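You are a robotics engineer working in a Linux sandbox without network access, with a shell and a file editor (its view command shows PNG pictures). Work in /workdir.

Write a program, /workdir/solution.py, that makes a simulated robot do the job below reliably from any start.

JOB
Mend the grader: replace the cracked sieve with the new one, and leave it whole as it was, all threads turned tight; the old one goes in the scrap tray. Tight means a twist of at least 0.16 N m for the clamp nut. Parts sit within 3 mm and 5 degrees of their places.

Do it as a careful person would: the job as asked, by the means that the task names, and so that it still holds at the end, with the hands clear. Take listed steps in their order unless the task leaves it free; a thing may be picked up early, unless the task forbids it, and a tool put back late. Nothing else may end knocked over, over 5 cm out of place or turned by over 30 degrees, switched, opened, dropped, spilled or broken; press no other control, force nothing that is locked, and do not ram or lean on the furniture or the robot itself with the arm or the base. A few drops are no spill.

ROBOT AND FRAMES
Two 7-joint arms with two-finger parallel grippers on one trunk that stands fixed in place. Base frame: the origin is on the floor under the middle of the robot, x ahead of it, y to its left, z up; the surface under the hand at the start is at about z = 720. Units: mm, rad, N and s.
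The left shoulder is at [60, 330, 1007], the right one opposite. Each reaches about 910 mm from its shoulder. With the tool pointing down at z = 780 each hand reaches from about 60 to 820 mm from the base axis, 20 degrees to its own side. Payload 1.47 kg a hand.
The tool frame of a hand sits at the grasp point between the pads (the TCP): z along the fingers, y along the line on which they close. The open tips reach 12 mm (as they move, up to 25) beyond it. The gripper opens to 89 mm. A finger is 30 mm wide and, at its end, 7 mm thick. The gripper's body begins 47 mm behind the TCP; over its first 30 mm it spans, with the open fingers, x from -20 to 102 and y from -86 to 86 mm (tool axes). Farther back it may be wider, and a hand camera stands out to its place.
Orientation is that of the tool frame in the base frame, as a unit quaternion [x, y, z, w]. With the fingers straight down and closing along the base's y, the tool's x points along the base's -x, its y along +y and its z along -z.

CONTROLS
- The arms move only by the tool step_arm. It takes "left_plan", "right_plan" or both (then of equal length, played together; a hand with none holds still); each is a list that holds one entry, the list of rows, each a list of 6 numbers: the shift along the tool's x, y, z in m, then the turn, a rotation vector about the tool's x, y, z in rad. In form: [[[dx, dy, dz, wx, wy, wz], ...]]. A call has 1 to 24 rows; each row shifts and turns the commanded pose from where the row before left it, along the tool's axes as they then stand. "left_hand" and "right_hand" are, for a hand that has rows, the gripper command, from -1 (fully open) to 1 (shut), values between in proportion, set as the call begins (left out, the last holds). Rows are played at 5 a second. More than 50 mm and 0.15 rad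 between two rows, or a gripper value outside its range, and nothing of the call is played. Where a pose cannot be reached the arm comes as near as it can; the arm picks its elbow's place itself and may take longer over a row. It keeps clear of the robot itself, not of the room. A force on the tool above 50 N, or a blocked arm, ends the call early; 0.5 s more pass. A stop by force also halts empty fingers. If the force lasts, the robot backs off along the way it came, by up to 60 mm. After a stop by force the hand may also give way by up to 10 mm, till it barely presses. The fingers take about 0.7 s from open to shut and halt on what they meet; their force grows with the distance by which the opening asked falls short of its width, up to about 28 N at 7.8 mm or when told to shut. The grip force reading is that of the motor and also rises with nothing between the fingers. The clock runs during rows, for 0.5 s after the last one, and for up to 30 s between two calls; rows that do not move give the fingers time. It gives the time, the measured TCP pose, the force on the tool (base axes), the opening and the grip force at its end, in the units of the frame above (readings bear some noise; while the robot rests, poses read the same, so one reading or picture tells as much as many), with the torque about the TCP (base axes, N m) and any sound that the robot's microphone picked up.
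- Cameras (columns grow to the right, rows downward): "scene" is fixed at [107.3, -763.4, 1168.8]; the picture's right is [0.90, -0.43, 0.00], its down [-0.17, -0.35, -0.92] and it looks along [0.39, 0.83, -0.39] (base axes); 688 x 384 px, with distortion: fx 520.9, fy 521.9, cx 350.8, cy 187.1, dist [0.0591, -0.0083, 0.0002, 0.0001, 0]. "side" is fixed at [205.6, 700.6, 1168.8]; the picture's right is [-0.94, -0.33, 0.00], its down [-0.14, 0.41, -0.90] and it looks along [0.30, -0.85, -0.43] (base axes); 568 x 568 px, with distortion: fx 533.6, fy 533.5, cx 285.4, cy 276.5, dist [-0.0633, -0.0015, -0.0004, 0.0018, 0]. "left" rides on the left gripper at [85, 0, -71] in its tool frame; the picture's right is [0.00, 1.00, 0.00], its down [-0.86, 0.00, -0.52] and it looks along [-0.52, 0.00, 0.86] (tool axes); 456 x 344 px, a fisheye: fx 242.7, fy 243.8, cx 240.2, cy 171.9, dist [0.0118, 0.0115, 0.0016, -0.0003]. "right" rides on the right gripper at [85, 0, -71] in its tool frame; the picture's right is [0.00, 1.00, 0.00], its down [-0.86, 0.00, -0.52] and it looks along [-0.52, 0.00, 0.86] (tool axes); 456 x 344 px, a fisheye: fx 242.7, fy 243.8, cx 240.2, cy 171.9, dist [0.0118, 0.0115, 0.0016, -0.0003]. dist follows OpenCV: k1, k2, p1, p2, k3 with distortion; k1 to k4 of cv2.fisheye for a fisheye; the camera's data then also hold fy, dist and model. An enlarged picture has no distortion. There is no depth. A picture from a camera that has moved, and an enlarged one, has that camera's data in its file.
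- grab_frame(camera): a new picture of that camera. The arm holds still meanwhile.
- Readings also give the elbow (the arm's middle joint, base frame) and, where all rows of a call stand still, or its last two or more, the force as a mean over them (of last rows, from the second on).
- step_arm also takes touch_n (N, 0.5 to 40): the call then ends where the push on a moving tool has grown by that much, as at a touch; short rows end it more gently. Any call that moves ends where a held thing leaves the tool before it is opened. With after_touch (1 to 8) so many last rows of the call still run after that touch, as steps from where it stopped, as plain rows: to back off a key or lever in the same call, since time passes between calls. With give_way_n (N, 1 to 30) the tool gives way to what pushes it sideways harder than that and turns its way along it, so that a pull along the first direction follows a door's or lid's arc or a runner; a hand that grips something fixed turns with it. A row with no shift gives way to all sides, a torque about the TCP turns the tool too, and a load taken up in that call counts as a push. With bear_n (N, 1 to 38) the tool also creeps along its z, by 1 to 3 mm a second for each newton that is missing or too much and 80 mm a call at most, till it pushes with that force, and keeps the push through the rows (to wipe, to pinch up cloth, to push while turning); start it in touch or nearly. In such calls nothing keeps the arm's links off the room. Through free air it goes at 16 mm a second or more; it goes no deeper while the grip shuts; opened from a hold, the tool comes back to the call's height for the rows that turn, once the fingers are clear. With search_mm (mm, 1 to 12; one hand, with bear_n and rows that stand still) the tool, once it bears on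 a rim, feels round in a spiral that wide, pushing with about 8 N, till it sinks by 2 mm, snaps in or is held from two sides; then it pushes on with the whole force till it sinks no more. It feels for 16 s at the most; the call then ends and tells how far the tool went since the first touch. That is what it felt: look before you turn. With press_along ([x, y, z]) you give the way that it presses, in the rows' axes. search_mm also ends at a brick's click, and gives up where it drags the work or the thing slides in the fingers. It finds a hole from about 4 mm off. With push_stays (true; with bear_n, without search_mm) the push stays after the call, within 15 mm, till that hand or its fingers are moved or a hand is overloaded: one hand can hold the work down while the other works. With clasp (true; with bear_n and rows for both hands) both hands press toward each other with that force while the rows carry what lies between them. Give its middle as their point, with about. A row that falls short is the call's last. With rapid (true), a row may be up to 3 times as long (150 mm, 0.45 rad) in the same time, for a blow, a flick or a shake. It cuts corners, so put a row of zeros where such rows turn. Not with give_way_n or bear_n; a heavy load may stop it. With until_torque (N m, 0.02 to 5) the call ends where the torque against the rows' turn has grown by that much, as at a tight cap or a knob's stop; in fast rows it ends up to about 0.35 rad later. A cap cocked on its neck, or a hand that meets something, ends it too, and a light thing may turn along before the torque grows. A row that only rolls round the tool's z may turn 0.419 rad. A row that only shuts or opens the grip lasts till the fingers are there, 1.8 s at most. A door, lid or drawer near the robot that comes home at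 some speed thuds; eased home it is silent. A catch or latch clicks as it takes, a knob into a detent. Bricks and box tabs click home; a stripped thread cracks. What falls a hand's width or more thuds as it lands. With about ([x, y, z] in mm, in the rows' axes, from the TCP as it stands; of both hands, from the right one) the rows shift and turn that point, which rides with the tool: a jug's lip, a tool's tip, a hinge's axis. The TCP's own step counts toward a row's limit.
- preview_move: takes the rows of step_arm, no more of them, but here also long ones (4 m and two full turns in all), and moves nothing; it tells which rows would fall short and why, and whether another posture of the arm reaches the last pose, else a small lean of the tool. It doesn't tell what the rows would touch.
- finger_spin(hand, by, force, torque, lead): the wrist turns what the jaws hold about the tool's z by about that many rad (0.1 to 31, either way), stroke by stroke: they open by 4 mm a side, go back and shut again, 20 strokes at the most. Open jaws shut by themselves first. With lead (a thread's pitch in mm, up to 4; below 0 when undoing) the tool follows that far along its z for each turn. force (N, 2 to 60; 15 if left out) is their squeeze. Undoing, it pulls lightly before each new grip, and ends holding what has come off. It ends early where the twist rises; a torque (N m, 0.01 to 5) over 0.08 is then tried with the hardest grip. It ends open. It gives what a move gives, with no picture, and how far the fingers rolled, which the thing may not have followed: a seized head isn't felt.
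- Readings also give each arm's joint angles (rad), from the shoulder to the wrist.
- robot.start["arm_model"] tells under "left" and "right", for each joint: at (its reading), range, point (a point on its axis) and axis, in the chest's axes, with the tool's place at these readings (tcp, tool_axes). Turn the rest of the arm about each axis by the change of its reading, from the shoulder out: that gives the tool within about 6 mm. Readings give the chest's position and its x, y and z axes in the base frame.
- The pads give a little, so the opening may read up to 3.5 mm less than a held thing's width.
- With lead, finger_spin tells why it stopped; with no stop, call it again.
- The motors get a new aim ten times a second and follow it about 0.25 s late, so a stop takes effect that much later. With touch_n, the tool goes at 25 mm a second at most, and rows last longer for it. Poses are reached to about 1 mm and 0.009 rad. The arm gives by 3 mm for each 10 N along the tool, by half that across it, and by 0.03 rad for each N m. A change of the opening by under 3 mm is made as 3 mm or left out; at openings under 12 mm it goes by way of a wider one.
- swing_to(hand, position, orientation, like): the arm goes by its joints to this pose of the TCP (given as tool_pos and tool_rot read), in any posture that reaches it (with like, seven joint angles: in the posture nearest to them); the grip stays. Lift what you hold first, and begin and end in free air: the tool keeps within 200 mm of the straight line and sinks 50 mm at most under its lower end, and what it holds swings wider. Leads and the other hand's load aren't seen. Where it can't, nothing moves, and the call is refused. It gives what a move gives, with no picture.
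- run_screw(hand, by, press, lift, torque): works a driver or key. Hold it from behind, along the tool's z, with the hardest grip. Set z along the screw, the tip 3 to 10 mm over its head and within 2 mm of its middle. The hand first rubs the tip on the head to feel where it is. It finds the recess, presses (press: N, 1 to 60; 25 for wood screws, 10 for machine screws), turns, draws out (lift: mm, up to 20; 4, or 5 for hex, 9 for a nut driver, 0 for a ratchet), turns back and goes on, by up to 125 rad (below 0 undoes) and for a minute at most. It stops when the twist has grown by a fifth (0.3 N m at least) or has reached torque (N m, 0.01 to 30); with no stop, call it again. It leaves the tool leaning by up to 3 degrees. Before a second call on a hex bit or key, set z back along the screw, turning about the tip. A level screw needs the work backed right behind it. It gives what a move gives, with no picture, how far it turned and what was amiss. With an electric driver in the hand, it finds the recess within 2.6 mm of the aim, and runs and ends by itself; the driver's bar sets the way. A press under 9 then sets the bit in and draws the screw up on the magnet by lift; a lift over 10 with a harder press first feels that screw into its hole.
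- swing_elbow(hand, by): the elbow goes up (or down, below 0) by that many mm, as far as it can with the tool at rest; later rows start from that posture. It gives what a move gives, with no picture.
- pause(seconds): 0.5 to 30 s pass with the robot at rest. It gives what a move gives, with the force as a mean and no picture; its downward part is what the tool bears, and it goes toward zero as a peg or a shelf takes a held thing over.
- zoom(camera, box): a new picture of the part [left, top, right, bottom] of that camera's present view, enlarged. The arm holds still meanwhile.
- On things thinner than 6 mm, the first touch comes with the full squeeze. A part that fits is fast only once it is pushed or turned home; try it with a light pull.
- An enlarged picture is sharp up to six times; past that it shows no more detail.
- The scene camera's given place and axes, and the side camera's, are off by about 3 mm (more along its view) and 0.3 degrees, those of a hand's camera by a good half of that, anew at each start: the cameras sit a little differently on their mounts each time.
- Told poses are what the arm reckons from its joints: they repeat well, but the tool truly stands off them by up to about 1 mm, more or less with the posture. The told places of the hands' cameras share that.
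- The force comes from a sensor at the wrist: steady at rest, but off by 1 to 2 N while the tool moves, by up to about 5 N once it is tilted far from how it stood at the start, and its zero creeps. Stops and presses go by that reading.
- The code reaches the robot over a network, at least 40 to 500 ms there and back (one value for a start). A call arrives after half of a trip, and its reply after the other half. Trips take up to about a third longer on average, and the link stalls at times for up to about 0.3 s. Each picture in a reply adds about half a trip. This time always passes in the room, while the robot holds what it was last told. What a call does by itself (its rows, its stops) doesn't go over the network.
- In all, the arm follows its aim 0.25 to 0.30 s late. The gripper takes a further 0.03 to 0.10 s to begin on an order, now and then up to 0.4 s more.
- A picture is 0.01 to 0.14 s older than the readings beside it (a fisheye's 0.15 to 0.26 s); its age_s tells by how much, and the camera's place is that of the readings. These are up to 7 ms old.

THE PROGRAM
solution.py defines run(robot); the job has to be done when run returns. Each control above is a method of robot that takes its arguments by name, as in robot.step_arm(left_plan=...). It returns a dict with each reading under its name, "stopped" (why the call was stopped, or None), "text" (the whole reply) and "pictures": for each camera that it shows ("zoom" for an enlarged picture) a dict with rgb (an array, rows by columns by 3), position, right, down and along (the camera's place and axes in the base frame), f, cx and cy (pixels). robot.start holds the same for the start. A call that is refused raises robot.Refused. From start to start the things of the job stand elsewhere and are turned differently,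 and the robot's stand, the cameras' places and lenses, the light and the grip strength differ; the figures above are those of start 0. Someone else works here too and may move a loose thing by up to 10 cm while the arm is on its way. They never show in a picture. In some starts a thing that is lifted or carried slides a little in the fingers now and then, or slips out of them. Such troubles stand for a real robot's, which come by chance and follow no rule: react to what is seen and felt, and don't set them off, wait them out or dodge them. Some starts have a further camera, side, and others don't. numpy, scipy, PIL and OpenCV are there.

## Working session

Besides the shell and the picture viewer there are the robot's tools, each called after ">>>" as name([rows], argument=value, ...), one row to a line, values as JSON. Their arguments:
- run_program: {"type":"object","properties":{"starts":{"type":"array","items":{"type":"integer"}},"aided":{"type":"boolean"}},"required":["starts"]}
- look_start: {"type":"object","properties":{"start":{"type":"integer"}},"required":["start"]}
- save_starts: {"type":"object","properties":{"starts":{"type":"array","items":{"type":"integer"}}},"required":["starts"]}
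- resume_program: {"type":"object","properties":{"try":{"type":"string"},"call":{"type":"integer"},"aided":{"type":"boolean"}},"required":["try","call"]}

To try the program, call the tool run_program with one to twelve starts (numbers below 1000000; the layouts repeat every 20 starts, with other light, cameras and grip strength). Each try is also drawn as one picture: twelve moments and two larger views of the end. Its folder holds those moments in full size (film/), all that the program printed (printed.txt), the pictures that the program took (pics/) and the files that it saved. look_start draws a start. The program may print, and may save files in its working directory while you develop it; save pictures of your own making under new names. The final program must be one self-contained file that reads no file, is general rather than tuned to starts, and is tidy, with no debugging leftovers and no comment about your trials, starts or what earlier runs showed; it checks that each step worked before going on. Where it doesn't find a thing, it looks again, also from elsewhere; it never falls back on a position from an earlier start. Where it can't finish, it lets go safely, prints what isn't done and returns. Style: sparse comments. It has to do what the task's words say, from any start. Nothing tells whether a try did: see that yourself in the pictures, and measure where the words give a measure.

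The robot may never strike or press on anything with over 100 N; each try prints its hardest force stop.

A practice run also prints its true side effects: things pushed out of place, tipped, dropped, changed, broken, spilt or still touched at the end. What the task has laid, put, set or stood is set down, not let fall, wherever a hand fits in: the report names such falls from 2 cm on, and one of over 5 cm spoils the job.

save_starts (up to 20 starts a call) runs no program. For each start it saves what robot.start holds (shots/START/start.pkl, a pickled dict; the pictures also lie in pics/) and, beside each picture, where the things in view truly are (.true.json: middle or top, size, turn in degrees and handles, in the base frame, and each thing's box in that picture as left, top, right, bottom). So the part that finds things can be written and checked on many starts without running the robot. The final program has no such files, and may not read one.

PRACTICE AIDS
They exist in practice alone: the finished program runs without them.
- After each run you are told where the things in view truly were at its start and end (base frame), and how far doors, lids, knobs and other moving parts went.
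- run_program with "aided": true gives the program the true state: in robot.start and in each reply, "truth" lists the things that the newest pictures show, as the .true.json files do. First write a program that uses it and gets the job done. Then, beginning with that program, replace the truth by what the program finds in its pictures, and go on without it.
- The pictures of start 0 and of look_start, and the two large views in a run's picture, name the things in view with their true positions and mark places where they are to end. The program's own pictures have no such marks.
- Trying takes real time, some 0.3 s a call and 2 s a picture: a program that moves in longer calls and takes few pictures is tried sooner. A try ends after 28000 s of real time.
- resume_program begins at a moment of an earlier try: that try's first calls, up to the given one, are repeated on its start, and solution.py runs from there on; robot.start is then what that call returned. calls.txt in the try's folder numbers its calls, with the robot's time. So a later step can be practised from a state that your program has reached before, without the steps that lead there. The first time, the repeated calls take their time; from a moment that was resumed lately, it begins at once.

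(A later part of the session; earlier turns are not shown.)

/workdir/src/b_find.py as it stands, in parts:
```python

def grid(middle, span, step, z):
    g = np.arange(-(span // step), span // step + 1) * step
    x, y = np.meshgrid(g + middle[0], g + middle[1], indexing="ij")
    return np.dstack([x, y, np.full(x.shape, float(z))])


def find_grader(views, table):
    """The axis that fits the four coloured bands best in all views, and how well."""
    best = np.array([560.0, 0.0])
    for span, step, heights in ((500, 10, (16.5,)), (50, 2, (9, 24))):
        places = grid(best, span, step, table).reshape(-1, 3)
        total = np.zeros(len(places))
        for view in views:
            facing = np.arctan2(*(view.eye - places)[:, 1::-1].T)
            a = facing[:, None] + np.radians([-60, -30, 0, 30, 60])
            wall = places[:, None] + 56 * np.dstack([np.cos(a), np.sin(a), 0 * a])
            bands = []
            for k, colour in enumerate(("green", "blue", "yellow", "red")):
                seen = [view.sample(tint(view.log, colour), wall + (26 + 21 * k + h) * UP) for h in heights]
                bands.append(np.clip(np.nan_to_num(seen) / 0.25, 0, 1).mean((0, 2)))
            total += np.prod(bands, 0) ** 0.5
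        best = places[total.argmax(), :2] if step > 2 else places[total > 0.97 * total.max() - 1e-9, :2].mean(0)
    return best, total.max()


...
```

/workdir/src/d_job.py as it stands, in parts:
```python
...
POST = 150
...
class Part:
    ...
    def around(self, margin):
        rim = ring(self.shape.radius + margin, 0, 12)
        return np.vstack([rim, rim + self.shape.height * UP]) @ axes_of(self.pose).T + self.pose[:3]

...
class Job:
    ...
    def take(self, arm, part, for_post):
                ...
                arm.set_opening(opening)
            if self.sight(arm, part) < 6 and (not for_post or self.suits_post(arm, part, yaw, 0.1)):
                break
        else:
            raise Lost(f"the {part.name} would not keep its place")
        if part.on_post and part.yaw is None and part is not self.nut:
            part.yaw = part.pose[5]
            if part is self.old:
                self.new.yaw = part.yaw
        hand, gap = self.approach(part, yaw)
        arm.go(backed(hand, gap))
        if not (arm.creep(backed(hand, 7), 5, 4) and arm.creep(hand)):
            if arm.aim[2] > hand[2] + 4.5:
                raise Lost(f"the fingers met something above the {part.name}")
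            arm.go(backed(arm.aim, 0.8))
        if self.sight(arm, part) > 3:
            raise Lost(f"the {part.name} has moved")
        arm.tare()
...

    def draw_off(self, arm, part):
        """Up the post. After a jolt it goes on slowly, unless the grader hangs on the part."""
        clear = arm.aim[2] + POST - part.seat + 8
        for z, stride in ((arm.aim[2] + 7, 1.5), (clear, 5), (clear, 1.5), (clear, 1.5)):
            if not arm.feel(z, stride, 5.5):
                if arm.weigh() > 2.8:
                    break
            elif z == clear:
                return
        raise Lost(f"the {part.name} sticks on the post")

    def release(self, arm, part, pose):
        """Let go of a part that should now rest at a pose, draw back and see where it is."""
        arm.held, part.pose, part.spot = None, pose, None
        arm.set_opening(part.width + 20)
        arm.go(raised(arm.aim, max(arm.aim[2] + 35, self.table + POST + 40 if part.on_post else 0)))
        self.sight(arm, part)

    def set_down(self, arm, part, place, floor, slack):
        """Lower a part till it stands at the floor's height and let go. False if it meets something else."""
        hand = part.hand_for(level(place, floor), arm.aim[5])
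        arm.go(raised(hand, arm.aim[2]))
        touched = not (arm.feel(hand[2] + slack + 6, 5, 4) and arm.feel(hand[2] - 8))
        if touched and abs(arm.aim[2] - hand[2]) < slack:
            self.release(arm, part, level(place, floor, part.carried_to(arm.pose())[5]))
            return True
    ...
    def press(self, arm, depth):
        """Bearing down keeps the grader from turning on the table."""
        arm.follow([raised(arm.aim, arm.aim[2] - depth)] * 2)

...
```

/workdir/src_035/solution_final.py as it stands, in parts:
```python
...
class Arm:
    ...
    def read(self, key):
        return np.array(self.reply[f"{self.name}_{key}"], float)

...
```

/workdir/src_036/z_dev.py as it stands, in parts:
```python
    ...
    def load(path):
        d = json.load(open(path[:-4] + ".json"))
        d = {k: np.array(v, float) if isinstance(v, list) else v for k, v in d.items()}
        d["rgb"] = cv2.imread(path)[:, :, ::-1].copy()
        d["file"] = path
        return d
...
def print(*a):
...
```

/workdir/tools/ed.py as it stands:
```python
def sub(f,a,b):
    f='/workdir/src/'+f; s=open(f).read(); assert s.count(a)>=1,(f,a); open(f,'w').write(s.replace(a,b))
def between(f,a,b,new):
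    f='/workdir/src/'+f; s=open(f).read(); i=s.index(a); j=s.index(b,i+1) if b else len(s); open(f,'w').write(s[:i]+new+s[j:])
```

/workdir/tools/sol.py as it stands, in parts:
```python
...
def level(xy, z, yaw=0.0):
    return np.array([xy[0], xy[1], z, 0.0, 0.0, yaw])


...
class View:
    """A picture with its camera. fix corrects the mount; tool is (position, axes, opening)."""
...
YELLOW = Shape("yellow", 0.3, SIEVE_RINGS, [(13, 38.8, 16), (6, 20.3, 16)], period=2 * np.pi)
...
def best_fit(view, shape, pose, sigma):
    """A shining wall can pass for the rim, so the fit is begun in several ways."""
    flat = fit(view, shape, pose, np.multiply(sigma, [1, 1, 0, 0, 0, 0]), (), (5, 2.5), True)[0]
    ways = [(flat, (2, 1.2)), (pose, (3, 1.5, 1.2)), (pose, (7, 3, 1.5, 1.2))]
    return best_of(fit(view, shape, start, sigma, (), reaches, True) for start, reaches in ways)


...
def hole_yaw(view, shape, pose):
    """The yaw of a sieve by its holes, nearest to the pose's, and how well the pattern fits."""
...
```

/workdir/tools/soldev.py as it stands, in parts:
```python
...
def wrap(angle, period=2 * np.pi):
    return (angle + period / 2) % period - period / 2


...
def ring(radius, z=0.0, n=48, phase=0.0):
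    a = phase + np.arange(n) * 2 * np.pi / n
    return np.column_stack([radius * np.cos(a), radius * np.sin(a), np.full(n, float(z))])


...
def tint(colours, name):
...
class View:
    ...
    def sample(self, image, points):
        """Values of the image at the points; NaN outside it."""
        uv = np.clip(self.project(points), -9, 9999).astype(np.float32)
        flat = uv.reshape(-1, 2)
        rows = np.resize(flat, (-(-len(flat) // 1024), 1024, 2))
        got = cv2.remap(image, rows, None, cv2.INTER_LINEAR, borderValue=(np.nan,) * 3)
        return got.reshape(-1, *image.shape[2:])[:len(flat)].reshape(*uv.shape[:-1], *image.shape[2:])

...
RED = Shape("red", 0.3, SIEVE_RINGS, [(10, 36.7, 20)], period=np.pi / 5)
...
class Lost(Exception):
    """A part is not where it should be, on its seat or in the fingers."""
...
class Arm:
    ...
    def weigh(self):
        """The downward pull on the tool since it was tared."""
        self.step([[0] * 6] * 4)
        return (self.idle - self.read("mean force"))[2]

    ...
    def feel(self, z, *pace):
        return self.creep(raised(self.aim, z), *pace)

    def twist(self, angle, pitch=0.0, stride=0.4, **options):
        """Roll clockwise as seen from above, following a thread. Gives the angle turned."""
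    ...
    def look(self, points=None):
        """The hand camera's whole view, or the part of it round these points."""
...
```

View /workdir/view/a.png

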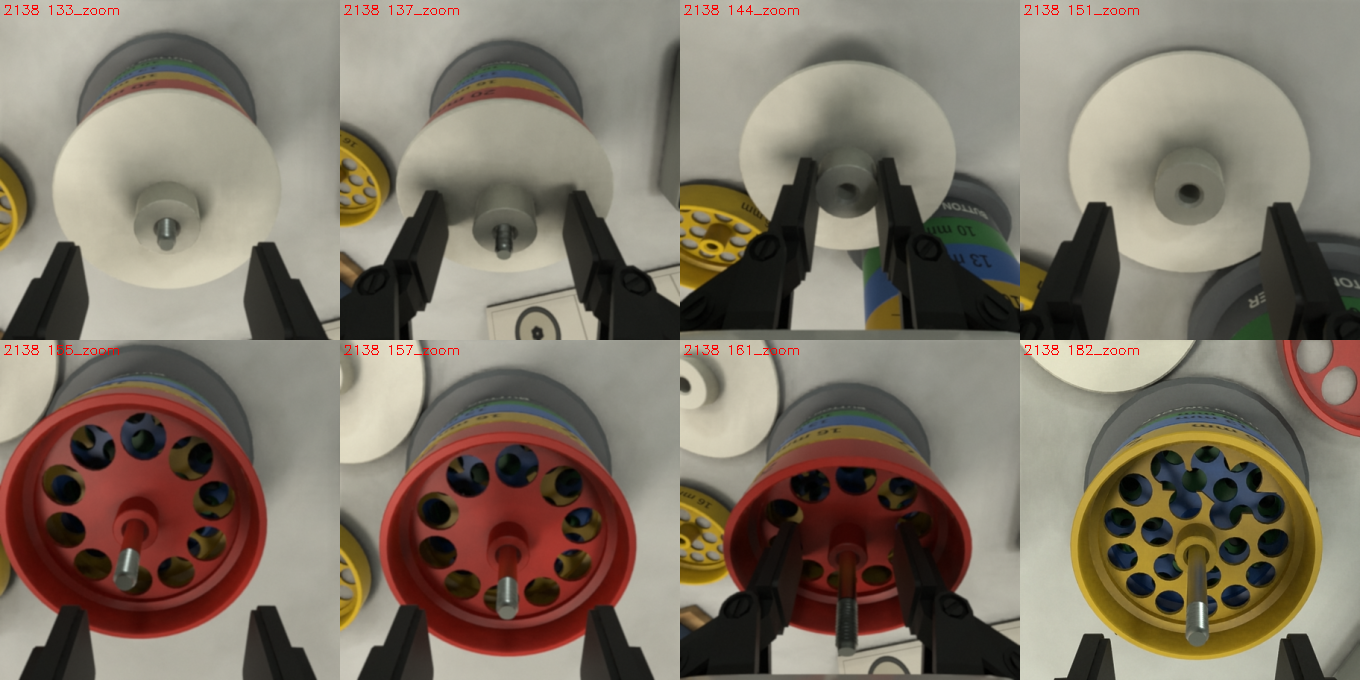

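```bash
cd /workdir; paste <(grep -E "zoom|grab" runs/036_start2138/calls.txt) <(ls runs/036_start2138/pics/*.png | sed 's/.*\///' | grep -v ^000) | sed -n 9,20p; sed -n 104,122p runs/036_start2138/calls.txt | tr '\n' ';'; head -3 runs/036_start2138/calls.txt; cat tools/exp_drop.py | head -40
```

```text
35 92.7 s zoom	048_zoom.png
39 99.6 s zoom	054_zoom.png
95 221.6 s zoom	123_zoom.png
101 232.9 s zoom	129_zoom.png
104 238.9 s zoom	133_zoom.png
108 245.6 s zoom	137_zoom.png
114 257.8 s zoom	144_zoom.png
120 268.7 s zoom	151_zoom.png
123 274.3 s zoom	155_zoom.png
125 277.6 s zoom	157_zoom.png
129 285.6 s zoom	161_zoom.png
136 300.5 s zoom	169_zoom.png
104 238.9 s zoom;105 240.7 s step_arm;106 243.0 s step_arm;107 245.1 s step_arm;108 245.6 s zoom;109 247.3 s step_arm;110 249.2 s step_arm;111 251.9 s step_arm;112 254.7 s step_arm;113 257.4 s step_arm;114 257.8 s zoom;115 260.0 s step_arm;116 262.1 s step_arm;117 265.1 s step_arm;118 266.4 s step_arm;119 268.3 s step_arm;120 268.7 s zoom;121 271.3 s step_arm;122 273.9 s step_arm;1 3.5 s step_arm
2 5.7 s swing_to
3 8.0 s step_arm

REPLAY = ("/workdir/runs/030_start310", 171)
DROPS = {"new sieve": [(400, 60, 100), (520, -60, 100)],
         "red sieve": [(470, 200, 100), (400, -90, 100), (575, 220, 100)],
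         "lid": [(420, 240, 100), (520, 200, 100), (385, -165, 100), (585, 160, 100)]}
_mount = Job.mount


def _dropper(self, arm, part):
    if DROPS.get(part.name):
        x, y, h = DROPS[part.name].pop(0)
        print(f"== DROP {part.name} at {x} {y} {h}")
        self.travel(arm, part.hand_for(level((x, y), self.table + h), arm.yaw_at((x, y))))
        arm.set_opening(part.width + 14)
        arm.held = None
        arm.set_opening(0)
        arm.held = part
        arm.check_hold()
    return _mount(self, arm, part)


Job.mount = _dropper
_print0 = print


def print(*a):
    line = " ".join(str(x) for x in a)
    with open("log.txt", "a") as f:
        f.write(line + "\n")
    if not line.startswith((" ", "==")):
        _print(line)
```

```bash
cd /workdir; cat > solution.py <<'E'
def run(robot):
    s = robot.start
    print({k: v for k, v in s.items() if k.startswith("right_") or k in ("t", "stopped")})
    r = robot.grab_frame(camera="scene")
    print([(t["name"], t["centre"], t["yaw"], t["tilt"], t["foot_top_z"]) for t in r["truth"] if "centre" in t and t["name"] in ("cracked sieve", "red sieve", "grader lid", "grader base", "green sieve")])
    robot.zoom(camera="scene", box=[280, 150, 420, 330])
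E
```

```text
(no output)
```

>>> resume_program(try="036_start2138", call=111, aided=true)

```text
start 2138: the program ran to its end; ended at 253 s after 2 calls; force stops 0; side effects: grader lid is still touched; picture: runs/037_start2138/film.png
truly, at the start (base frame, mm): green sieve middle [557.0, -50.0, 759.0], turned -90.0 degrees; blue sieve middle [557.0, -50.0, 780.0], turned -90.0 degrees; new sieve middle [542.0, -239.0, 733.0], turned -141.0 degrees; red sieve middle [557.0, -50.0, 822.0], turned -90.0 degrees; grader lid middle [557.0, -50.0, 844.0], turned -90.0 degrees; clamp nut middle [557.0, -50.0, 869.0], turned -90.0 degrees; cracked sieve middle [557.0, -50.0, 801.0], turned -90.0 degrees; scrap tray top [634.0, 168.0, 724.0], turned -100.0 degrees; grader base middle [557.0, -50.0, 795.0], turned -90.0 degrees; red plug middle [444.0, -396.0, 726.0], turned 0.0 degrees; scrap tray middle [634.0, 168.0, 737.0], turned -100.0 degrees; blue plug middle [538.0, -424.0, 726.0], turned 0.0 degrees
truly, at the end (base frame, mm): green sieve middle [557.0, -50.0, 759.0], turned -90.0 degrees; blue sieve middle [557.0, -50.0, 780.0], turned -90.0 degrees; new sieve middle [542.0, -239.0, 733.0], turned -141.0 degrees; red sieve middle [557.0, -50.0, 871.0], turned -90.0 degrees; grader lid middle [557.0, -50.0, 892.0], turned -90.0 degrees; clamp nut middle [477.0, 124.0, 730.0], turned -62.0 degrees; cracked sieve middle [558.0, -50.0, 801.0], turned -90.0 degrees; scrap tray top [634.0, 168.0, 724.0], turned -100.0 degrees; grader base middle [557.0, -50.0, 795.0], turned -90.0 degrees; scrap tray middle [634.0, 168.0, 737.0], turned -100.0 degrees; thumb nut middle [497.0, 460.0, 728.0], turned -90.0 degrees; thumb nut middle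 [497.0, 380.0, 728.0], turned -90.0 degrees; spindle middle [647.0, 375.0, 765.0], turned -90.0 degrees; leaflet middle [935.0, 10.0, 853.0], turned -90.0 degrees; cup die middle [647.0, 460.0, 756.0], turned -90.0 degrees; die block middle [647.0, 415.0, 738.0], turned -90.0 degrees
{'stopped': None, 't': 251.9, 'right_tool_pos': [557.8, -50.2, 913.9], 'right_tool_rot': [0.192, 0.981, -0.001, -0.001], 'right_wrist_force': [-0.5, 0.0, -1.5], 'right_wrist_torque': [-0.01, -0.07, 0.0], 'right_opening': 29.3, 'right_grasp_force': 24.7, 'right_joint angles': [0.124, 0.421, 0.459, 1.689, -0.204, 1.082, -2.11], 'right_elbow': [217.8, -286.8, 1254.8]}
[('green sieve', [557.0, -50.0, 759.0], -90.0, 0, [746.0, 773.0]), ('red sieve', [557.0, -50.0, 871.0], -90.0, 0, [857.0, 885.0]), ('grader lid', [557.0, -50.0, 892.0], -90.0, 0, [878.0, 907.0]), ('cracked sieve', [558.0, -50.0, 801.0], -90.0, 0, [788.0, 815.0]), ('grader base', [557.0, -50.0, 795.0], -90.0, 0, [720.0, 870.0])]
```

```bash
cd /workdir; cp src_036/solution_final.py solution.py; python - <<'E'
import json,glob,re,os,numpy as np
below={'lid':('red sieve',822),'red sieve':('cracked sieve',801),'cracked sieve':('blue sieve',780)}
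tot=0; seen=0; lat=[]
for d in sorted(glob.glob('/workdir/runs/0*')):
    if not os.path.exists(d+'/log.json') or not os.path.exists(d+'/log.txt'): continue
    log=json.load(open(d+'/log.json')); txt=open(d+'/log.txt').read()
    for name,(low,z) in below.items():
        m=re.search(r"== #(\d+) t[\d.]+ take \['(\w+)', '"+name+r"', False\][^=]*== #(\d+) t[\d.]+ (park|scrap)",txt)
        if not m: continue
        a,b,h=int(m[1]),int(m[3]),m[2]
        if b>=len(log): continue
        tot+=1
        zs=[(n,t['centre'][2]) for n in range(a,b+1) for t in log[n][2].get('truth') or [] if t['name']==low and 'centre' in t]
        if zs: seen+=1
        k=[n for n in range(a,b+1) if log[n][1].get(h+'_hand')==1.0]
        if k and k[-1]+2==b:
            n=k[-1]; F=lambda n:np.array(log[n][2][h+'_wrist_force'])
            lat.append([np.linalg.norm((F(n+i)-F(n-2))[:2]) for i in range(3)]+[(F(n+2)-F(n-2))[2]])
        if any(q>z+1 for n,q in zs): print(d[-14:],name,zs[-4:])
print(tot,seen); lat=np.array(lat); print(np.percentile(lat,[5,50,90,99,100],axis=0).round(2))
E
```

```text
s/029_start147 lid [(110, 822.0), (111, 822.0), (112, 829.0), (113, 822.0)]
s/034_start406 lid [(108, 822.0), (109, 822.0), (110, 825.0), (111, 822.0)]
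204 204
[[ 0.    0.    0.1  -1.3 ]
 [ 0.22  0.22  0.22 -0.8 ]
 [ 0.61  0.6   0.45 -0.6 ]
 [ 2.19  1.49  0.85 -0.4 ]
 [ 6.49  2.93  1.21 -0.2 ]]
```

```bash
cd /workdir; for d in 029_start147 034_start406; do awk '/take \[.*lid/{f=1} f' runs/$d/log.txt | sed -n '/best_fit LID/,/park/p' | head -12 | cut -c1-170; echo; done
cat > solution.py <<'E'
import numpy as np
def run(robot):
    def show(tag, r):
        g = robot.grab_frame(camera="scene")
        print(tag, r["right_tool_pos"], r["right_wrist_force"], r["right_wrist_torque"], [(t["name"], t["centre"], t["yaw"], t["tilt"]) for t in g["truth"] if "centre" in t and t["name"] in ("red sieve", "grader lid", "grader base")])
    step = lambda rows, **k: robot.step_arm(right_plan=[rows], **k)
    show("start", robot.start)
    show("wait", step([[0] * 6] * 5))
    show("twist+", step([[0, 0, 0, 0, 0, 0.1]]))
    show("twist-", step([[0, 0, 0, 0, 0, -0.1]]))
    for name, v in (("x+", (.7, 0)), ("x-", (-1.4, 0)), ("y+", (.7, .7)), ("y-", (0, -1.4)), ("0", (0, .7))):
        show(name, step([[v[0] / 1000, v[1] / 1000, 0, 0, 0, 0]]))
E
```

```text
 #106 best_fit LID [507.56 0.39 830.03 | 0.0 0.0 0.0] -> [507.03 0.18 830.03 | 0.1 0.1 0.0] share 0.93
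   #107 t233.2 r 3r {} p[508.2, 0.0, 907.9] F[0.1, -0.2, 0.1] T0.0 o58.0 j-2.107  
   #108 t235.3 r 7r {'touch_n': 4} p[508.1, -0.4, 873.0] F[0.2, 0.2, 0.5] T-0.01 o58.0 j-2.087  
   #109 t237.3 r 6r {'touch_n': 3} p[508.7, -0.0, 865.8] F[0.3, 0.0, 0.3] T0.0 o58.0 j-2.082  
 #110 fit BASE [507.56 0.39 720.03 | 0.0 0.0 0.0] -> [507.67 0.58 720.03 | 0.0 -0.0 0.0] share 0.97
 #110 best_fit LID [507.67 0.58 830.03 | 0.1 0.1 0.0] -> [507.08 0.49 830.45 | 0.1 -0.0 0.0] share 0.81
   #111 t239.1 r 1r {'right_hand': 1.0} p[508.8, 0.1, 866.1] F[0.2, -0.1, 0.3] T0.01 o28.8 j-2.084  
   #112 t240.9 r 5r {'touch_n': 5} p[508.0, -0.5, 872.1] F[0.3, -0.2, -0.7] T0.0 o28.8 j-2.087  
   #113 t243.4 r 9r {'touch_n': 6} p[508.1, -0.8, 914.9] F[0.2, 0.0, -0.3] T-0.01 o28.8 j-2.11  
== #113 t243.4 park ['right', 'lid']
 #116 best_fit LID [382.36 -77.82 764.84 | 0.1 -0.0 18.8] -> [383.03 -77.05 764.59 | -0.9 0.0 18.8] share 0.87
   #117 t250.3 r 3r {} p[384.7, -79.3, 800.5] F[-0.1, 0.2, -0.1] T0.0 o28.8 j-2.482  

 #104 best_fit LID [557.72 -49.55 829.64 | 0.0 0.0 0.0] -> [557.46 -49.41 829.75 | 0.1 0.1 -0.0] share 0.89
   #105 t224.2 r 3r {} p[557.5, -49.9, 907.5] F[-0.2, 0.3, -0.4] T0.0 o59.5 j-2.105  
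   #106 t226.4 r 7r {'touch_n': 4} p[558.2, -49.9, 871.5] F[-0.5, 0.4, -0.4] T0.0 o59.5 j-2.089  
   #107 t228.3 r 6r {'touch_n': 3} p[558.1, -49.7, 865.1] F[-0.1, 0.6, -0.1] T0.01 o59.5 j-2.084  
 #108 fit BASE [557.72 -49.55 719.64 | 0.0 0.0 0.0] -> [557.58 -49.52 719.64 | 0.0 -0.0 0.0] share 0.98
 #108 best_fit LID [557.58 -49.52 829.64 | 0.0 0.0 -0.0] -> [557.31 -49.34 830.14 | 0.2 -0.0 0.0] share 0.86
   #109 t230.0 r 1r {'right_hand': 1.0} p[558.0, -49.7, 865.9] F[0.4, 0.4, 1.9] T0.0 o29.0 j-2.093  
   #110 t231.9 r 5r {'touch_n': 5.5} p[558.2, -50.0, 871.2] F[0.9, 0.7, -2.2] T0.01 o29.0 j-2.094  
   #111 t234.5 r 9r {'touch_n': 5.5} p[557.8, -49.4, 913.7] F[-0.1, 0.3, -1.1] T-0.01 o29.0 j-2.112  
== #111 t234.5 park ['right', 'lid']
 #114 best_fit LID [424.76 -113.15 764.34 | -0.1 -0.2 18.5] -> [424.79 -112.87 763.83 | -0.5 -0.0 18.5] share 0.96
   #115 t241.2 r 3r {} p[426.1, -114.2, 800.2] F[-0.2, 0.4, -1.1] T0.0 o29.0 j-2.445  
```

>>> resume_program(try="036_start2138", call=110, aided=true)

```text
start 2138: the program ran to its end; ended at 264 s after 17 calls; force stops 0; side effects: grader lid is still touched; picture: runs/038_start2138/film.png
truly, at the start (base frame, mm): green sieve middle [557.0, -50.0, 759.0], turned -90.0 degrees; blue sieve middle [557.0, -50.0, 780.0], turned -90.0 degrees; new sieve middle [542.0, -239.0, 733.0], turned -141.0 degrees; red sieve middle [557.0, -50.0, 822.0], turned -90.0 degrees; grader lid middle [557.0, -50.0, 844.0], turned -90.0 degrees; clamp nut middle [557.0, -50.0, 869.0], turned -90.0 degrees; cracked sieve middle [557.0, -50.0, 801.0], turned -90.0 degrees; scrap tray top [634.0, 168.0, 724.0], turned -100.0 degrees; grader base middle [557.0, -50.0, 795.0], turned -90.0 degrees;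 red plug middle [444.0, -396.0, 726.0], turned 0.0 degrees; scrap tray middle [634.0, 168.0, 737.0], turned -100.0 degrees; blue plug middle [538.0, -424.0, 726.0], turned 0.0 degrees
truly, at the end (base frame, mm): green sieve middle [557.0, -50.0, 759.0], turned -90.0 degrees; blue sieve middle [557.0, -50.0, 780.0], turned -90.0 degrees; new sieve middle [542.0, -239.0, 733.0], turned -141.0 degrees; red sieve middle [558.0, -50.0, 830.0], turned -90.0 degrees; grader lid middle [558.0, -50.0, 851.0], turned -90.0 degrees; clamp nut middle [477.0, 124.0, 730.0], turned -62.0 degrees; cracked sieve middle [558.0, -50.0, 801.0], turned -90.0 degrees; scrap tray top [634.0, 168.0, 724.0], turned -100.0 degrees; grader base middle [557.0, -50.0, 795.0], turned -90.0 degrees; scrap tray middle [634.0, 168.0, 737.0], turned -100.0 degrees; thumb nut middle [497.0, 460.0, 728.0], turned -90.0 degrees; thumb nut middle [497.0, 380.0, 728.0], turned -90.0 degrees; leaflet middle [935.0, 10.0, 853.0], turned -90.0 degrees; spindle middle [647.0, 375.0, 765.0], turned -90.0 degrees; red plug middle [444.0, -396.0, 726.0], turned 0.0 degrees; cup die middle [647.0, 460.0, 756.0], turned -90.0 degrees
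start [558.0, -50.2, 872.7] [-1.1, -0.3, -1.4] [0.01, -0.07, -0.01] [('red sieve', [558.0, -50.0, 830.0], -90.0, 0), ('grader lid', [558.0, -50.0, 851.0], -90.0, 0), ('grader base', [557.0, -50.0, 795.0], -90.0, 0)]
wait [558.0, -50.3, 872.4] [-0.4, 0.0, -1.5] [0.0, -0.06, -0.01] [('red sieve', [558.0, -50.0, 830.0], -90.0, 0), ('grader lid', [558.0, -50.0, 851.0], -90.0, 0), ('grader base', [557.0, -50.0, 795.0], -90.0, 0)]
twist+ [558.2, -50.5, 872.6] [-0.2, 0.0, -1.5] [-0.01, -0.03, 0.0] [('red sieve', [558.0, -50.0, 830.0], -96.0, 0), ('grader lid', [558.0, -50.0, 851.0], -96.0, 0), ('grader base', [557.0, -50.0, 795.0], -90.0, 0)]
twist- [558.0, -50.8, 871.8] [-0.4, -0.3, -1.7] [0.04, -0.05, 0.0] [('red sieve', [557.0, -50.0, 829.0], -90.0, 0), ('grader lid', [557.0, -50.0, 851.0], -90.0, 0), ('grader base', [557.0, -50.0, 795.0], -90.0, 0)]
x+ [557.9, -50.3, 872.3] [-0.5, -0.4, -1.7] [0.06, -0.07, -0.01] [('red sieve', [557.0, -50.0, 830.0], -90.0, 0), ('grader lid', [557.0, -50.0, 851.0], -90.0, 0), ('grader base', [557.0, -50.0, 795.0], -90.0, 0)]
x- [558.2, -50.7, 871.8] [-1.5, 0.0, -1.2] [0.06, -0.02, 0.0] [('red sieve', [558.0, -50.0, 829.0], -90.0, 0), ('grader lid', [558.0, -50.0, 851.0], -90.0, 0), ('grader base', [557.0, -50.0, 795.0], -90.0, 0)]
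y+ [558.2, -50.7, 871.8] [-3.0, -1.2, -1.9] [0.05, 0.01, 0.0] [('red sieve', [558.0, -50.0, 829.0], -90.0, 0), ('grader lid', [558.0, -50.0, 851.0], -90.0, 0), ('grader base', [557.0, -50.0, 795.0], -90.0, 0)]
y- [558.4, -51.1, 872.5] [-1.0, -0.1, -2.0] [0.03, -0.01, 0.0] [('red sieve', [558.0, -50.0, 830.0], -90.0, 0), ('grader lid', [558.0, -50.0, 851.0], -90.0, 0), ('grader base', [557.0, -50.0, 795.0], -90.0, 0)]
0 [558.4, -50.9, 872.5] [-0.6, -0.2, -1.6] [0.03, -0.06, 0.0] [('red sieve', [558.0, -50.0, 830.0], -90.0, 0), ('grader lid', [558.0, -50.0, 851.0], -90.0, 0), ('grader base', [557.0, -50.0, 795.0], -90.0, 0)]
```

```bash
cd /workdir; cp solution.py tools/exp_stuck.py; cp src_036/solution_final.py solution.py
```

```text
(no output)
```

```bash
cd /workdir; cat > solution.py <<'E'
import numpy as np
def run(robot):
    def show(tag, r):
        g = robot.grab_frame(camera="scene")
        print(tag, r["right_tool_pos"], r["right_wrist_force"], r["right_wrist_torque"], r["stopped"], [(t["name"][:3], *[int(c) for c in t["centre"]], t["yaw"], t["tilt"]) for t in g["truth"] if "centre" in t and t["name"] in ("red sieve", "grader lid", "grader base")])
    step = lambda rows, **k: robot.step_arm(right_plan=[rows], **k)
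    z = lambda mm: [0, 0, mm / 1000, 0, 0, 0]
    Z = [0] * 6
    show("press", step([z(5), z(5), Z]))
    show("lift", step([z(-5), z(-5), Z]))
    step([z(7), Z]); step([Z], right_hand=-0.3); step([Z], right_hand=1.0)
    show("regrip lift", step([z(-7), Z]))
    step([z(5), z(4), Z])
    show("twist seated", step([[0, 0, 0, 0, 0, 0.1], Z]))
    show("twist seated back", step([[0, 0, 0, 0, 0, -0.2], Z, [0, 0, 0, 0, 0, 0.1], Z]))
    show("lift", step([z(-5), z(-4), Z]))
    for name, w in (("x+", (.06, 0)), ("x-", (-.06, 0)), ("y+", (0, .06)), ("y-", (0, -.06))):
        show("tilt" + name, step([[0, 0, 0, *w, 0], Z], about=[0, 0, 22]))
        step([[0, 0, 0, -w[0], -w[1], 0], Z], about=[0, 0, 22])
    show("jerk", step([z(-15), Z, z(15), Z, z(-15), Z, z(15), Z], rapid=True))
E
```

```text
(no output)
```

>>> resume_program(try="036_start2138", call=110, aided=true)

```text
start 2138: the program ran to its end; ended at 284 s after 30 calls; force stops 0; side effects: grader lid is still touched; picture: runs/039_start2138/film.png
truly, at the start (base frame, mm): green sieve middle [557.0, -50.0, 759.0], turned -90.0 degrees; blue sieve middle [557.0, -50.0, 780.0], turned -90.0 degrees; new sieve middle [542.0, -239.0, 733.0], turned -141.0 degrees; red sieve middle [557.0, -50.0, 822.0], turned -90.0 degrees; grader lid middle [557.0, -50.0, 844.0], turned -90.0 degrees; clamp nut middle [557.0, -50.0, 869.0], turned -90.0 degrees; cracked sieve middle [557.0, -50.0, 801.0], turned -90.0 degrees; scrap tray top [634.0, 168.0, 724.0], turned -100.0 degrees; grader base middle [557.0, -50.0, 795.0], turned -90.0 degrees; red plug middle [444.0, -396.0, 726.0], turned 0.0 degrees; scrap tray middle [634.0, 168.0, 737.0], turned -100.0 degrees; blue plug middle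 [538.0, -424.0, 726.0], turned 0.0 degrees
truly, at the end (base frame, mm): green sieve middle [557.0, -50.0, 759.0], turned -90.0 degrees; blue sieve middle [557.0, -50.0, 780.0], turned -90.0 degrees; new sieve middle [542.0, -239.0, 733.0], turned -141.0 degrees; red sieve middle [557.0, -50.0, 822.0], turned -93.0 degrees; grader lid middle [557.0, -50.0, 851.0], turned -93.0 degrees; clamp nut middle [477.0, 124.0, 730.0], turned -62.0 degrees; cracked sieve middle [558.0, -50.0, 801.0], turned -90.0 degrees; scrap tray top [634.0, 168.0, 724.0], turned -100.0 degrees; grader base middle [557.0, -50.0, 795.0], turned -90.0 degrees; scrap tray middle [634.0, 168.0, 737.0], turned -100.0 degrees; thumb nut middle [497.0, 460.0, 728.0], turned -90.0 degrees; thumb nut middle [497.0, 380.0, 728.0], turned -90.0 degrees; leaflet middle [935.0, 10.0, 853.0], turned -90.0 degrees; spindle middle [647.0, 375.0, 765.0], turned -90.0 degrees; red plug middle [444.0, -396.0, 726.0], turned 0.0 degrees; cup die middle [647.0, 460.0, 756.0], turned -90.0 degrees
press [558.0, -50.4, 865.2] [-3.0, -1.7, 3.5] [0.09, -0.12, 0.02] None [('red', 558, -50, 822, -90.0, 0), ('gra', 558, -50, 844, -90.0, 0), ('gra', 557, -50, 795, -90.0, 0)]
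lift [557.4, -50.8, 872.4] [-0.3, 0.0, -1.6] [-0.01, -0.04, -0.01] None [('red', 557, -50, 830, -90.0, 0), ('gra', 557, -50, 851, -90.0, 0), ('gra', 557, -50, 795, -90.0, 0)]
regrip lift [557.7, -50.5, 872.2] [-0.3, -0.1, -1.0] [0.01, -0.03, -0.01] None [('red', 557, -50, 822, -90.0, 0), ('gra', 557, -50, 850, -90.0, 0), ('gra', 557, -50, 795, -90.0, 0)]
twist seated [558.4, -50.8, 865.4] [-2.0, -0.8, 3.6] [-0.12, 0.08, 0.07] None [('red', 557, -50, 822, -91.0, 0), ('gra', 558, -50, 844, -96.0, 0), ('gra', 557, -50, 795, -90.0, 0)]
twist seated back [558.4, -50.7, 865.1] [-2.3, -1.1, 4.4] [-0.12, 0.08, 0.03] None [('red', 557, -50, 822, -93.0, 0), ('gra', 558, -50, 844, -93.0, 0), ('gra', 557, -50, 795, -90.0, 0)]
lift [558.0, -51.0, 872.6] [-0.2, -0.2, -1.6] [0.03, -0.02, -0.01] None [('red', 557, -50, 830, -93.0, 0), ('gra', 557, -50, 851, -93.0, 0), ('gra', 557, -50, 795, -90.0, 0)]
tiltx+ [558.6, -49.9, 872.3] [-2.8, -1.9, -0.6] [0.5, -0.23, 0.0] None [('red', 557, -51, 829, -93.0, 2), ('gra', 557, -50, 851, -93.0, 2), ('gra', 557, -50, 795, -90.0, 0)]
tiltx- [557.6, -52.0, 872.5] [-0.7, -0.4, -1.0] [-0.01, -0.03, 0.0] None [('red', 557, -50, 822, -93.0, 0), ('gra', 557, -50, 851, -93.0, 4), ('gra', 557, -50, 795, -90.0, 0)]
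tilty+ [559.1, -51.0, 872.4] [-2.0, 0.1, -0.3] [0.01, 0.0, -0.01] None [('red', 557, -50, 822, -93.0, 0), ('gra', 557, -50, 851, -93.0, 4), ('gra', 557, -50, 795, -90.0, 0)]
tilty- [556.8, -50.0, 872.8] [-0.6, 0.0, -0.7] [-0.01, 0.0, 0.0] None [('red', 557, -50, 822, -93.0, 0), ('gra', 557, -50, 851, -93.0, 3), ('gra', 557, -50, 795, -90.0, 0)]
jerk [558.1, -50.9, 871.7] [-0.2, 0.0, -0.7] [-0.01, -0.01, 0.0] None [('red', 557, -50, 822, -93.0, 0), ('gra', 557, -50, 851, -93.0, 0), ('gra', 557, -50, 795, -90.0, 0)]
```

```bash
cd /workdir; cp solution.py tools/exp_stuck.py; cp src_036/solution_final.py solution.py
```

```text
(no output)
```

```bash
cd /workdir; python - <<'E'
for s in ('2033','2054'):
    L=[l.split() for l in open(f'runs/036_start{s}/calls.txt')]
    t=[float(l[1]) for l in L]
    print(s,' '.join(f"{l[0]}:{b-a:.1f}{l[3][0] if l[3]!='step_arm' else ''}" for l,a,b in zip(L[1:],t,t[1:]) if int(l[0])>len(L)-85))
E
ls runs/036_start2033/pics/*.png | sed 's/.*\///' | tr '\n' ' '
```

```text
2033 238:1.3 239:2.2 240:2.2 241:1.0 242:0.1z 243:1.4 244:2.0 245:1.9 246:0.1z 247:1.4 248:2.6 249:2.4 250:0.1z 251:1.8 252:2.3 253:1.0 254:0.8 255:1.2 256:1.5 257:6.5 258:1.7 259:3.0 260:1.2 261:1.2 262:6.8 263:1.8 264:3.0 265:1.2 266:1.2 267:6.4 268:1.8 269:3.2 270:1.2 271:1.0 272:6.8 273:1.8 274:3.0 275:1.2 276:1.0 277:6.4 278:1.8 279:3.2 280:1.2 281:1.5 282:7.2 283:1.8 284:3.4 285:1.2 286:1.2 287:4.7 288:1.8 289:3.2 290:1.2 291:1.5 292:6.4 293:1.7 294:3.3 295:1.2 296:1.5 297:3.8 298:1.0 299:1.2 300:1.2 301:1.8 302:0.9 303:5.3 304:1.0 305:1.0 306:1.2 307:1.2 308:1.0 309:2.7 310:1.0 311:0.9 312:1.2 313:1.0 314:1.0 315:2.1 316:1.0 317:1.6 318:0.1z 319:3.9 320:3.2 321:0.1g 322:3.4
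2054 230:3.0 231:2.3 232:1.4 233:0.1z 234:1.5 235:2.2 236:1.8 237:0.2z 238:2.0 239:2.7 240:2.9 241:0.1z 242:2.0 243:2.4 244:1.1 245:3.1 246:1.3 247:1.0 248:5.3 249:1.1 250:3.3 251:1.2 252:1.7 253:6.4 254:1.9 255:3.1 256:1.3 257:1.6 258:6.1 259:1.1 260:3.3 261:1.2 262:1.1 263:6.5 264:1.9 265:3.3 266:1.3 267:1.8 268:5.8 269:1.0 270:3.2 271:1.3 272:1.3 273:6.0 274:1.2 275:3.3 276:1.3 277:1.8 278:4.5 279:1.1 280:3.2 281:1.5 282:1.8 283:5.7 284:1.1 285:3.1 286:1.3 287:1.8 288:2.9 289:1.1 290:1.3 291:1.3 292:1.9 293:1.1 294:5.8 295:1.1 296:1.1 297:1.2 298:1.7 299:1.0 300:1.7 301:1.1 302:0.9 303:1.3 304:1.7 305:1.0 306:1.7 307:1.1 308:1.7 309:0.1z 310:5.8 311:0.9 312:0.1g 313:3.6 314:1.3
000_left.png 000_right.png 000_scene.png 000_side.png 005_left.png 010_right.png 016_zoom.png 019_zoom.png 021_zoom.png 035_zoom.png 038_zoom.png 040_zoom.png 047_zoom.png 052_zoom.png 120_zoom.png 127_zoom.png 133_zoom.png 137_zoom.png 144_zoom.png 151_zoom.png 154_zoom.png 159_zoom.png 168_zoom.png 174_zoom.png 181_zoom.png 186_zoom.png 191_left.png 193_zoom.png 200_zoom.png 207_zoom.png 211_zoom.png 215_zoom.png 220_zoom.png 222_zoom.png 227_zoom.png 230_zoom.png 237_zoom.png 241_zoom.png 247_zoom.png 252_zoom.png 255_zoom.png 261_zoom.png 265_zoom.png 269_zoom.png 277_zoom.png 282_zoom.png 286_zoom.png 290_zoom.png 364_zoom.png 367_left.png 
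```

```bash
cd /workdir; cat > tools/t6.py <<'E'
import sys,json,glob,os; sys.path.insert(0,'/workdir/tools')
import sol as S, numpy as np, cv2
def load(path):
    d=json.load(open(path[:-4]+'.json')); d={k:np.array(v,float) if isinstance(v,list) else v for k,v in d.items()}
    d['rgb']=cv2.imread(path)[:,:,::-1].copy(); return S.View(d)
for run,ax in (('036_start2033',(557,0)),('036_start2167',(507,0)),('036_start2184',(607,50)),('036_start2229',(607,-50))):
    print(run,end=' ')
    for f in sorted(glob.glob(f'/workdir/runs/{run}/pics/*_zoom.png')):
        if not 160<int(os.path.basename(f)[:3])<275: continue
        v=load(f)
        for z in (788,884):
            p,s=S.best_fit(v,S.YELLOW,S.level(ax,float(z),-np.pi/2),[3,3,3,.04,.04,0]); y,m=S.hole_yaw(v,S.YELLOW,p)
            if s>0.55 and m>0.4: print(f"| {os.path.basename(f)[:3]} z{p[2]:.0f} {np.degrees(y):.1f} m{m:.2f}",end=' ')
    print()
E
python tools/t6.py; python - <<'E'
import json,glob,re
for d in sorted(glob.glob('/workdir/runs/034_*')):
    txt=open(d+'/log.txt').read(); log=json.load(open(d+'/log.json'))
    a=txt.index("'cracked sieve', False]"); b=txt.index("'red sieve', True]")
    out=[]
    for m in re.finditer(r"#(\d+) best_fit YELLOW .* -> \[[\d.]+ [-\d.]+ ([\d.]+).*\n #\d+ hole_yaw ([-\d.]+)",txt[a:b]):
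        n=int(m[1]); z=float(m[2])
        if abs(z-788)<3 or z>870:
            tr=[t['yaw'] for t in log[n][2]['truth'] if 'centre' in t and t['name'] in('new sieve','cracked sieve') and abs(t['centre'][2]-13-z)<5]
            out.append(f"z{z:.0f} {((float(m[3])+180)%360-180):.1f}/{tr[0] if tr else '?'}")
    print(d[-3:],' | '.join(out))
E
```

```text
036_start2033 | 181 z788 -86.5 m0.68 | 186 z789 -86.5 m0.54 | 220 z880 -82.0 m0.63 | 222 z882 -86.0 m0.63 | 227 z789 -86.0 m0.64 | 230 z786 -85.5 m0.81 
036_start2167 | 181 z788 -89.0 m0.69 | 186 z788 -89.0 m0.56 | 215 z881 -88.5 m0.68 | 222 z789 -89.0 m0.64 | 225 z784 -87.5 m0.78 
036_start2184 | 177 z787 -89.0 m0.71 | 182 z787 -89.0 m0.57 | 213 z880 -89.0 m0.62 | 219 z788 -89.0 m0.65 | 222 z785 -88.0 m0.79 
036_start2229 | 177 z790 -89.0 m0.71 | 181 z789 -89.0 m0.57 | 228 z880 -88.5 m0.66 | 233 z789 -88.5 m0.64 | 237 z785 -89.0 m0.78 
313 z788 -90.0/-90.0 | z788 -91.0/-90.0 | z885 -89.0/-89.0 | z788 -91.1/-91.0
316 z788 -89.0/-89.0 | z788 -88.0/-89.0 | z883 -89.7/-89.0 | z788 -89.2/-89.0
400 z788 -90.0/-90.0 | z788 -91.0/-90.0 | z884 -89.9/-90.0 | z788 -88.9/-89.0
403 z789 -87.0/-87.0 | z790 -86.0/-87.0 | z885 -86.0/-87.0 | z789 -89.0/-89.0
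404 z788 -89.0/-89.0 | z788 -88.0/-89.0 | z884 -87.7/-87.0 | z788 -86.9/-87.0
405 z788 -89.0/-90.0 | z789 -90.0/-90.0 | z788 -95.0/-95.0 | z788 -94.0/-95.0 | z884 -90.1/-90.0 | z788 -89.0/-89.0
406 z787 -91.0/-90.0 | z788 -90.0/-90.0 | z883 -91.0/-91.0 | z788 -91.1/-91.0
411 z788 -90.0/-90.0 | z788 -89.0/-90.0 | z885 -89.2/-90.0 | z788 -90.2/-90.0
412 z788 -89.0/-90.0 | z788 -90.0/-90.0 | z884 -89.8/-89.0 | z788 -88.9/-89.0
414 z787 -91.0/-90.0 | z787 -90.0/-90.0 | z883 -89.9/-90.0 | z787 -91.1/-90.0
418 z788 -91.0/-90.0 | z788 -90.0/-90.0 | z884 -91.2/-91.0 | z787 -91.3/-91.0
419 z787 -91.0/-90.0 | z788 -90.0/-90.0 | z882 -90.8/-91.0 | z788 -91.8/-91.0
```

```bash
cd /workdir; python - <<'E'
import json,glob,re,os
for d in sorted(glob.glob('/workdir/runs/034_*')+glob.glob('/workdir/runs/030_*')+glob.glob('/workdir/runs/029_*')):
    txt=open(d+'/log.txt').read(); log=json.load(open(d+'/log.json'))
    steps=[(int(m[1]),m[2]+m[3][:22]) for m in re.finditer(r"== #(\d+) t[\d.]+ (\w+) (.*)",txt)]
    end=[n for n,s in steps if s.startswith('scrap')][0]-4
    out=[]
    for name,z in (('grader lid',844),('red sieve',822),('cracked sieve',801),('blue sieve',780)):
        last=-90
        for n in range(end):
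            for t in log[n][2].get('truth') or []:
                if t['name']==name and 'centre' in t and abs(t['centre'][2]-z)<2 and abs(t['yaw']-last)>=2:
                    last=t['yaw']; st=[s for k,s in steps if k<n][-1]
                    out.append(f"{name[:8]} {last:.0f}@{n} {st}")
    if out: print(d[-12:],out)
E
awk '/take \[.*red sieve., False/{f=1} f' runs/034_start403/log.txt | head -16 | cut -c1-170
```

```text
029_start147 ["red siev -92@134 take['left', 'red sieve', ", "red siev -97@148 take['left', 'red sieve', "]
029_start194 ["red siev -88@130 take['right', 'red sieve',"]
030_start302 ["red siev -92@128 take['right', 'red sieve',"]
030_start308 ["red siev -93@128 take['left', 'red sieve', "]
030_start313 ["red siev -87@128 take['right', 'red sieve',", "cracked  -93@150 take['left', 'cracked siev", "cracked  -95@151 take['left', 'cracked siev"]
030_start316 ["cracked  -92@153 take['left', 'cracked siev"]
034_start313 ["red siev -87@128 take['right', 'red sieve',"]
034_start403 ["red siev -87@128 take['left', 'red sieve', ", "cracked  -87@142 take['left', 'red sieve', "]
034_start405 ["cracked  -95@138 take['right', 'cracked sie"]
== #118 t242.6 take ['left', 'red sieve', False]
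   #119 t245.2 l 7r {} p[375.4, 165.2, 920.8] F[-0.1, 0.3, -0.1] T-0.01 o50.4 j-2.735  
   #120 t247.6 l 8r {} p[507.0, 99.9, 908.8] F[0.1, 0.1, -0.1] T-0.01 o50.4 j-2.187  
 #121 fit BASE [507.03 99.83 721.23 | 0.0 0.0 0.0] -> [507.16 99.90 721.23 | -0.0 -0.0 0.0] share 0.93
 #121 best_fit RED [507.16 99.90 810.23 | 0.0 0.0 0.0] -> [506.82 99.50 810.25 | 0.0 -0.2 0.0] share 0.92
 #121 hole_yaw -18.0 match 0.76
   #122 t249.4 l 3r {} p[507.1, 99.8, 908.8] F[0.1, 0.1, 0.0] T0.0 o50.4 j-2.187  
   #123 t252.8 l 13r {'touch_n': 4} p[507.5, 99.7, 848.9] F[0.0, 0.3, 0.2] T-0.01 o50.4 j-2.152  
   #124 t254.8 l 6r {'touch_n': 3} p[507.5, 99.6, 842.4] F[0.0, 0.2, 0.2] T0.0 o50.4 j-2.149  
 #125 fit BASE [507.16 99.90 721.23 | 0.0 0.0 0.0] -> [507.29 99.67 721.23 | -0.0 -0.0 -0.0] share 0.97
 #125 best_fit RED [507.29 99.67 810.23 | 0.0 0.0 -18.0] -> [507.02 99.30 810.62 | 0.1 -0.3 -18.0] share 0.94
 #125 hole_yaw -18.0 match 0.69
   #126 t256.8 l 1r {'left_hand': 1.0} p[507.6, 100.0, 842.2] F[0.1, 0.5, 0.0] T0.01 o18.8 j-2.152  
   #127 t258.6 l 5r {'touch_n': 5.5} p[507.1, 100.4, 849.4] F[-0.1, 0.1, -0.9] T-0.01 o18.8 j-2.157  
   #128 t261.1 l 13r {'touch_n': 5.5} p[507.5, 99.9, 878.9] F[2.8, -0.7, -2.3] T-0.03 o7.6 j-2.176 STOP ['stopped in row 8 (left hand): the held thing left the tool; the 
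Looking again: the red sieve has left the fingers.
```

```bash
cd /workdir; cat > tools/e1.py <<'E'
from ed import *
sub('b_find.py','''

def grid(middle''','''

BANDS = ("green", "blue", "yellow", "red")


def grid(middle''')
sub('b_find.py','enumerate(("green", "blue", "yellow", "red"))','enumerate(BANDS)')
sub('d_job.py','''                self.new.yaw = part.yaw
''','''                self.new.yaw = part.yaw + wrap(self.red.yaw - part.yaw, RED.period)
''')
between('d_job.py','    def draw_off(self','    def release(self','''    def draw_off(self, arm, part):
        start = arm.aim[2]
        self.lift(arm, part, start + 18, 1.5)
        if part is not self.nut and self.comes_along(arm, part):
            raise Lost(f"a sieve clings to the {part.name}")
        self.lift(arm, part, start + POST - part.seat + 8, 5)

    def lift(self, arm, part, z, first_stride):
        """Up the post. After a jolt it goes on slowly, unless the grader hangs on the part."""
        for stride in (first_stride, 1.5, 1.5):
            if arm.feel(z, stride, 5.5):
                return
            if arm.weigh() > 2.8:
                break
        raise Lost(f"the {part.name} sticks on the post")

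    def comes_along(self, arm, part):
        """Whether the sieve under a lifted part has left its seat, so that the next one shows in its place."""
        view = arm.look(part.around(12))
        facing = np.arctan2(*(view.eye[:2] - self.axis)[::-1])
        wall = level(self.axis, self.table)[:3] + ring(56, part.seat - 4.5, 72, facing - 0.35)[:9]
        seen, band = np.median(view.sample(view.log, wall), 0), (part.seat - 47) // 21
        return tint(seen, BANDS[band - 1]) > max(0.2, tint(seen, BANDS[band]))

''')
E
cd tools; python e1.py; cd ..; head -8 src/b_find.py
cat > tools/exp_wedge.py <<'E'


_draw, _along, _mend = Job.draw_off, Job.comes_along, Job.mend


def _provoke(self, arm, part):
    if part is not self.nut and part.setbacks == 0:
        print(f"== PROVOKE {part.name}")
        self.press(arm, 4)
        for a in (0.1, -0.2, 0.1):
            arm.twist(a)
        self.press(arm, -4)
    return _draw(self, arm, part)


def _judge(self, arm, part):
    verdict = _along(self, arm, part)
    low = {"lid": "red sieve", "red sieve": "cracked sieve", "cracked sieve": "blue sieve"}[part.name]
    z = [t["centre"][2] - 712 - part.seat for t in self.robot.log[-1][2]["truth"] if t["name"] == low and "centre" in t]
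    print(f"check #{self.robot.n} {part.name}: {verdict}, true rise {z}")
    return verdict


def _short(self):
    self.steps = self.steps[:4]
    self.inspect = lambda: None
    _mend(self)


Job.draw_off, Job.comes_along, Job.mend = _provoke, _judge, _short
E
python tools/build.py dev; cp solution.py tools/soldev.py; cat tools/exp_wedge.py >> solution.py; python -c "import solution"
```

```text
BANDS = ("green", "blue", "yellow", "red")


def grid(middle, span, step, z):
    g = np.arange(-(span // step), span // step + 1) * step
    x, y = np.meshgrid(g + middle[0], g + middle[1], indexing="ij")
```

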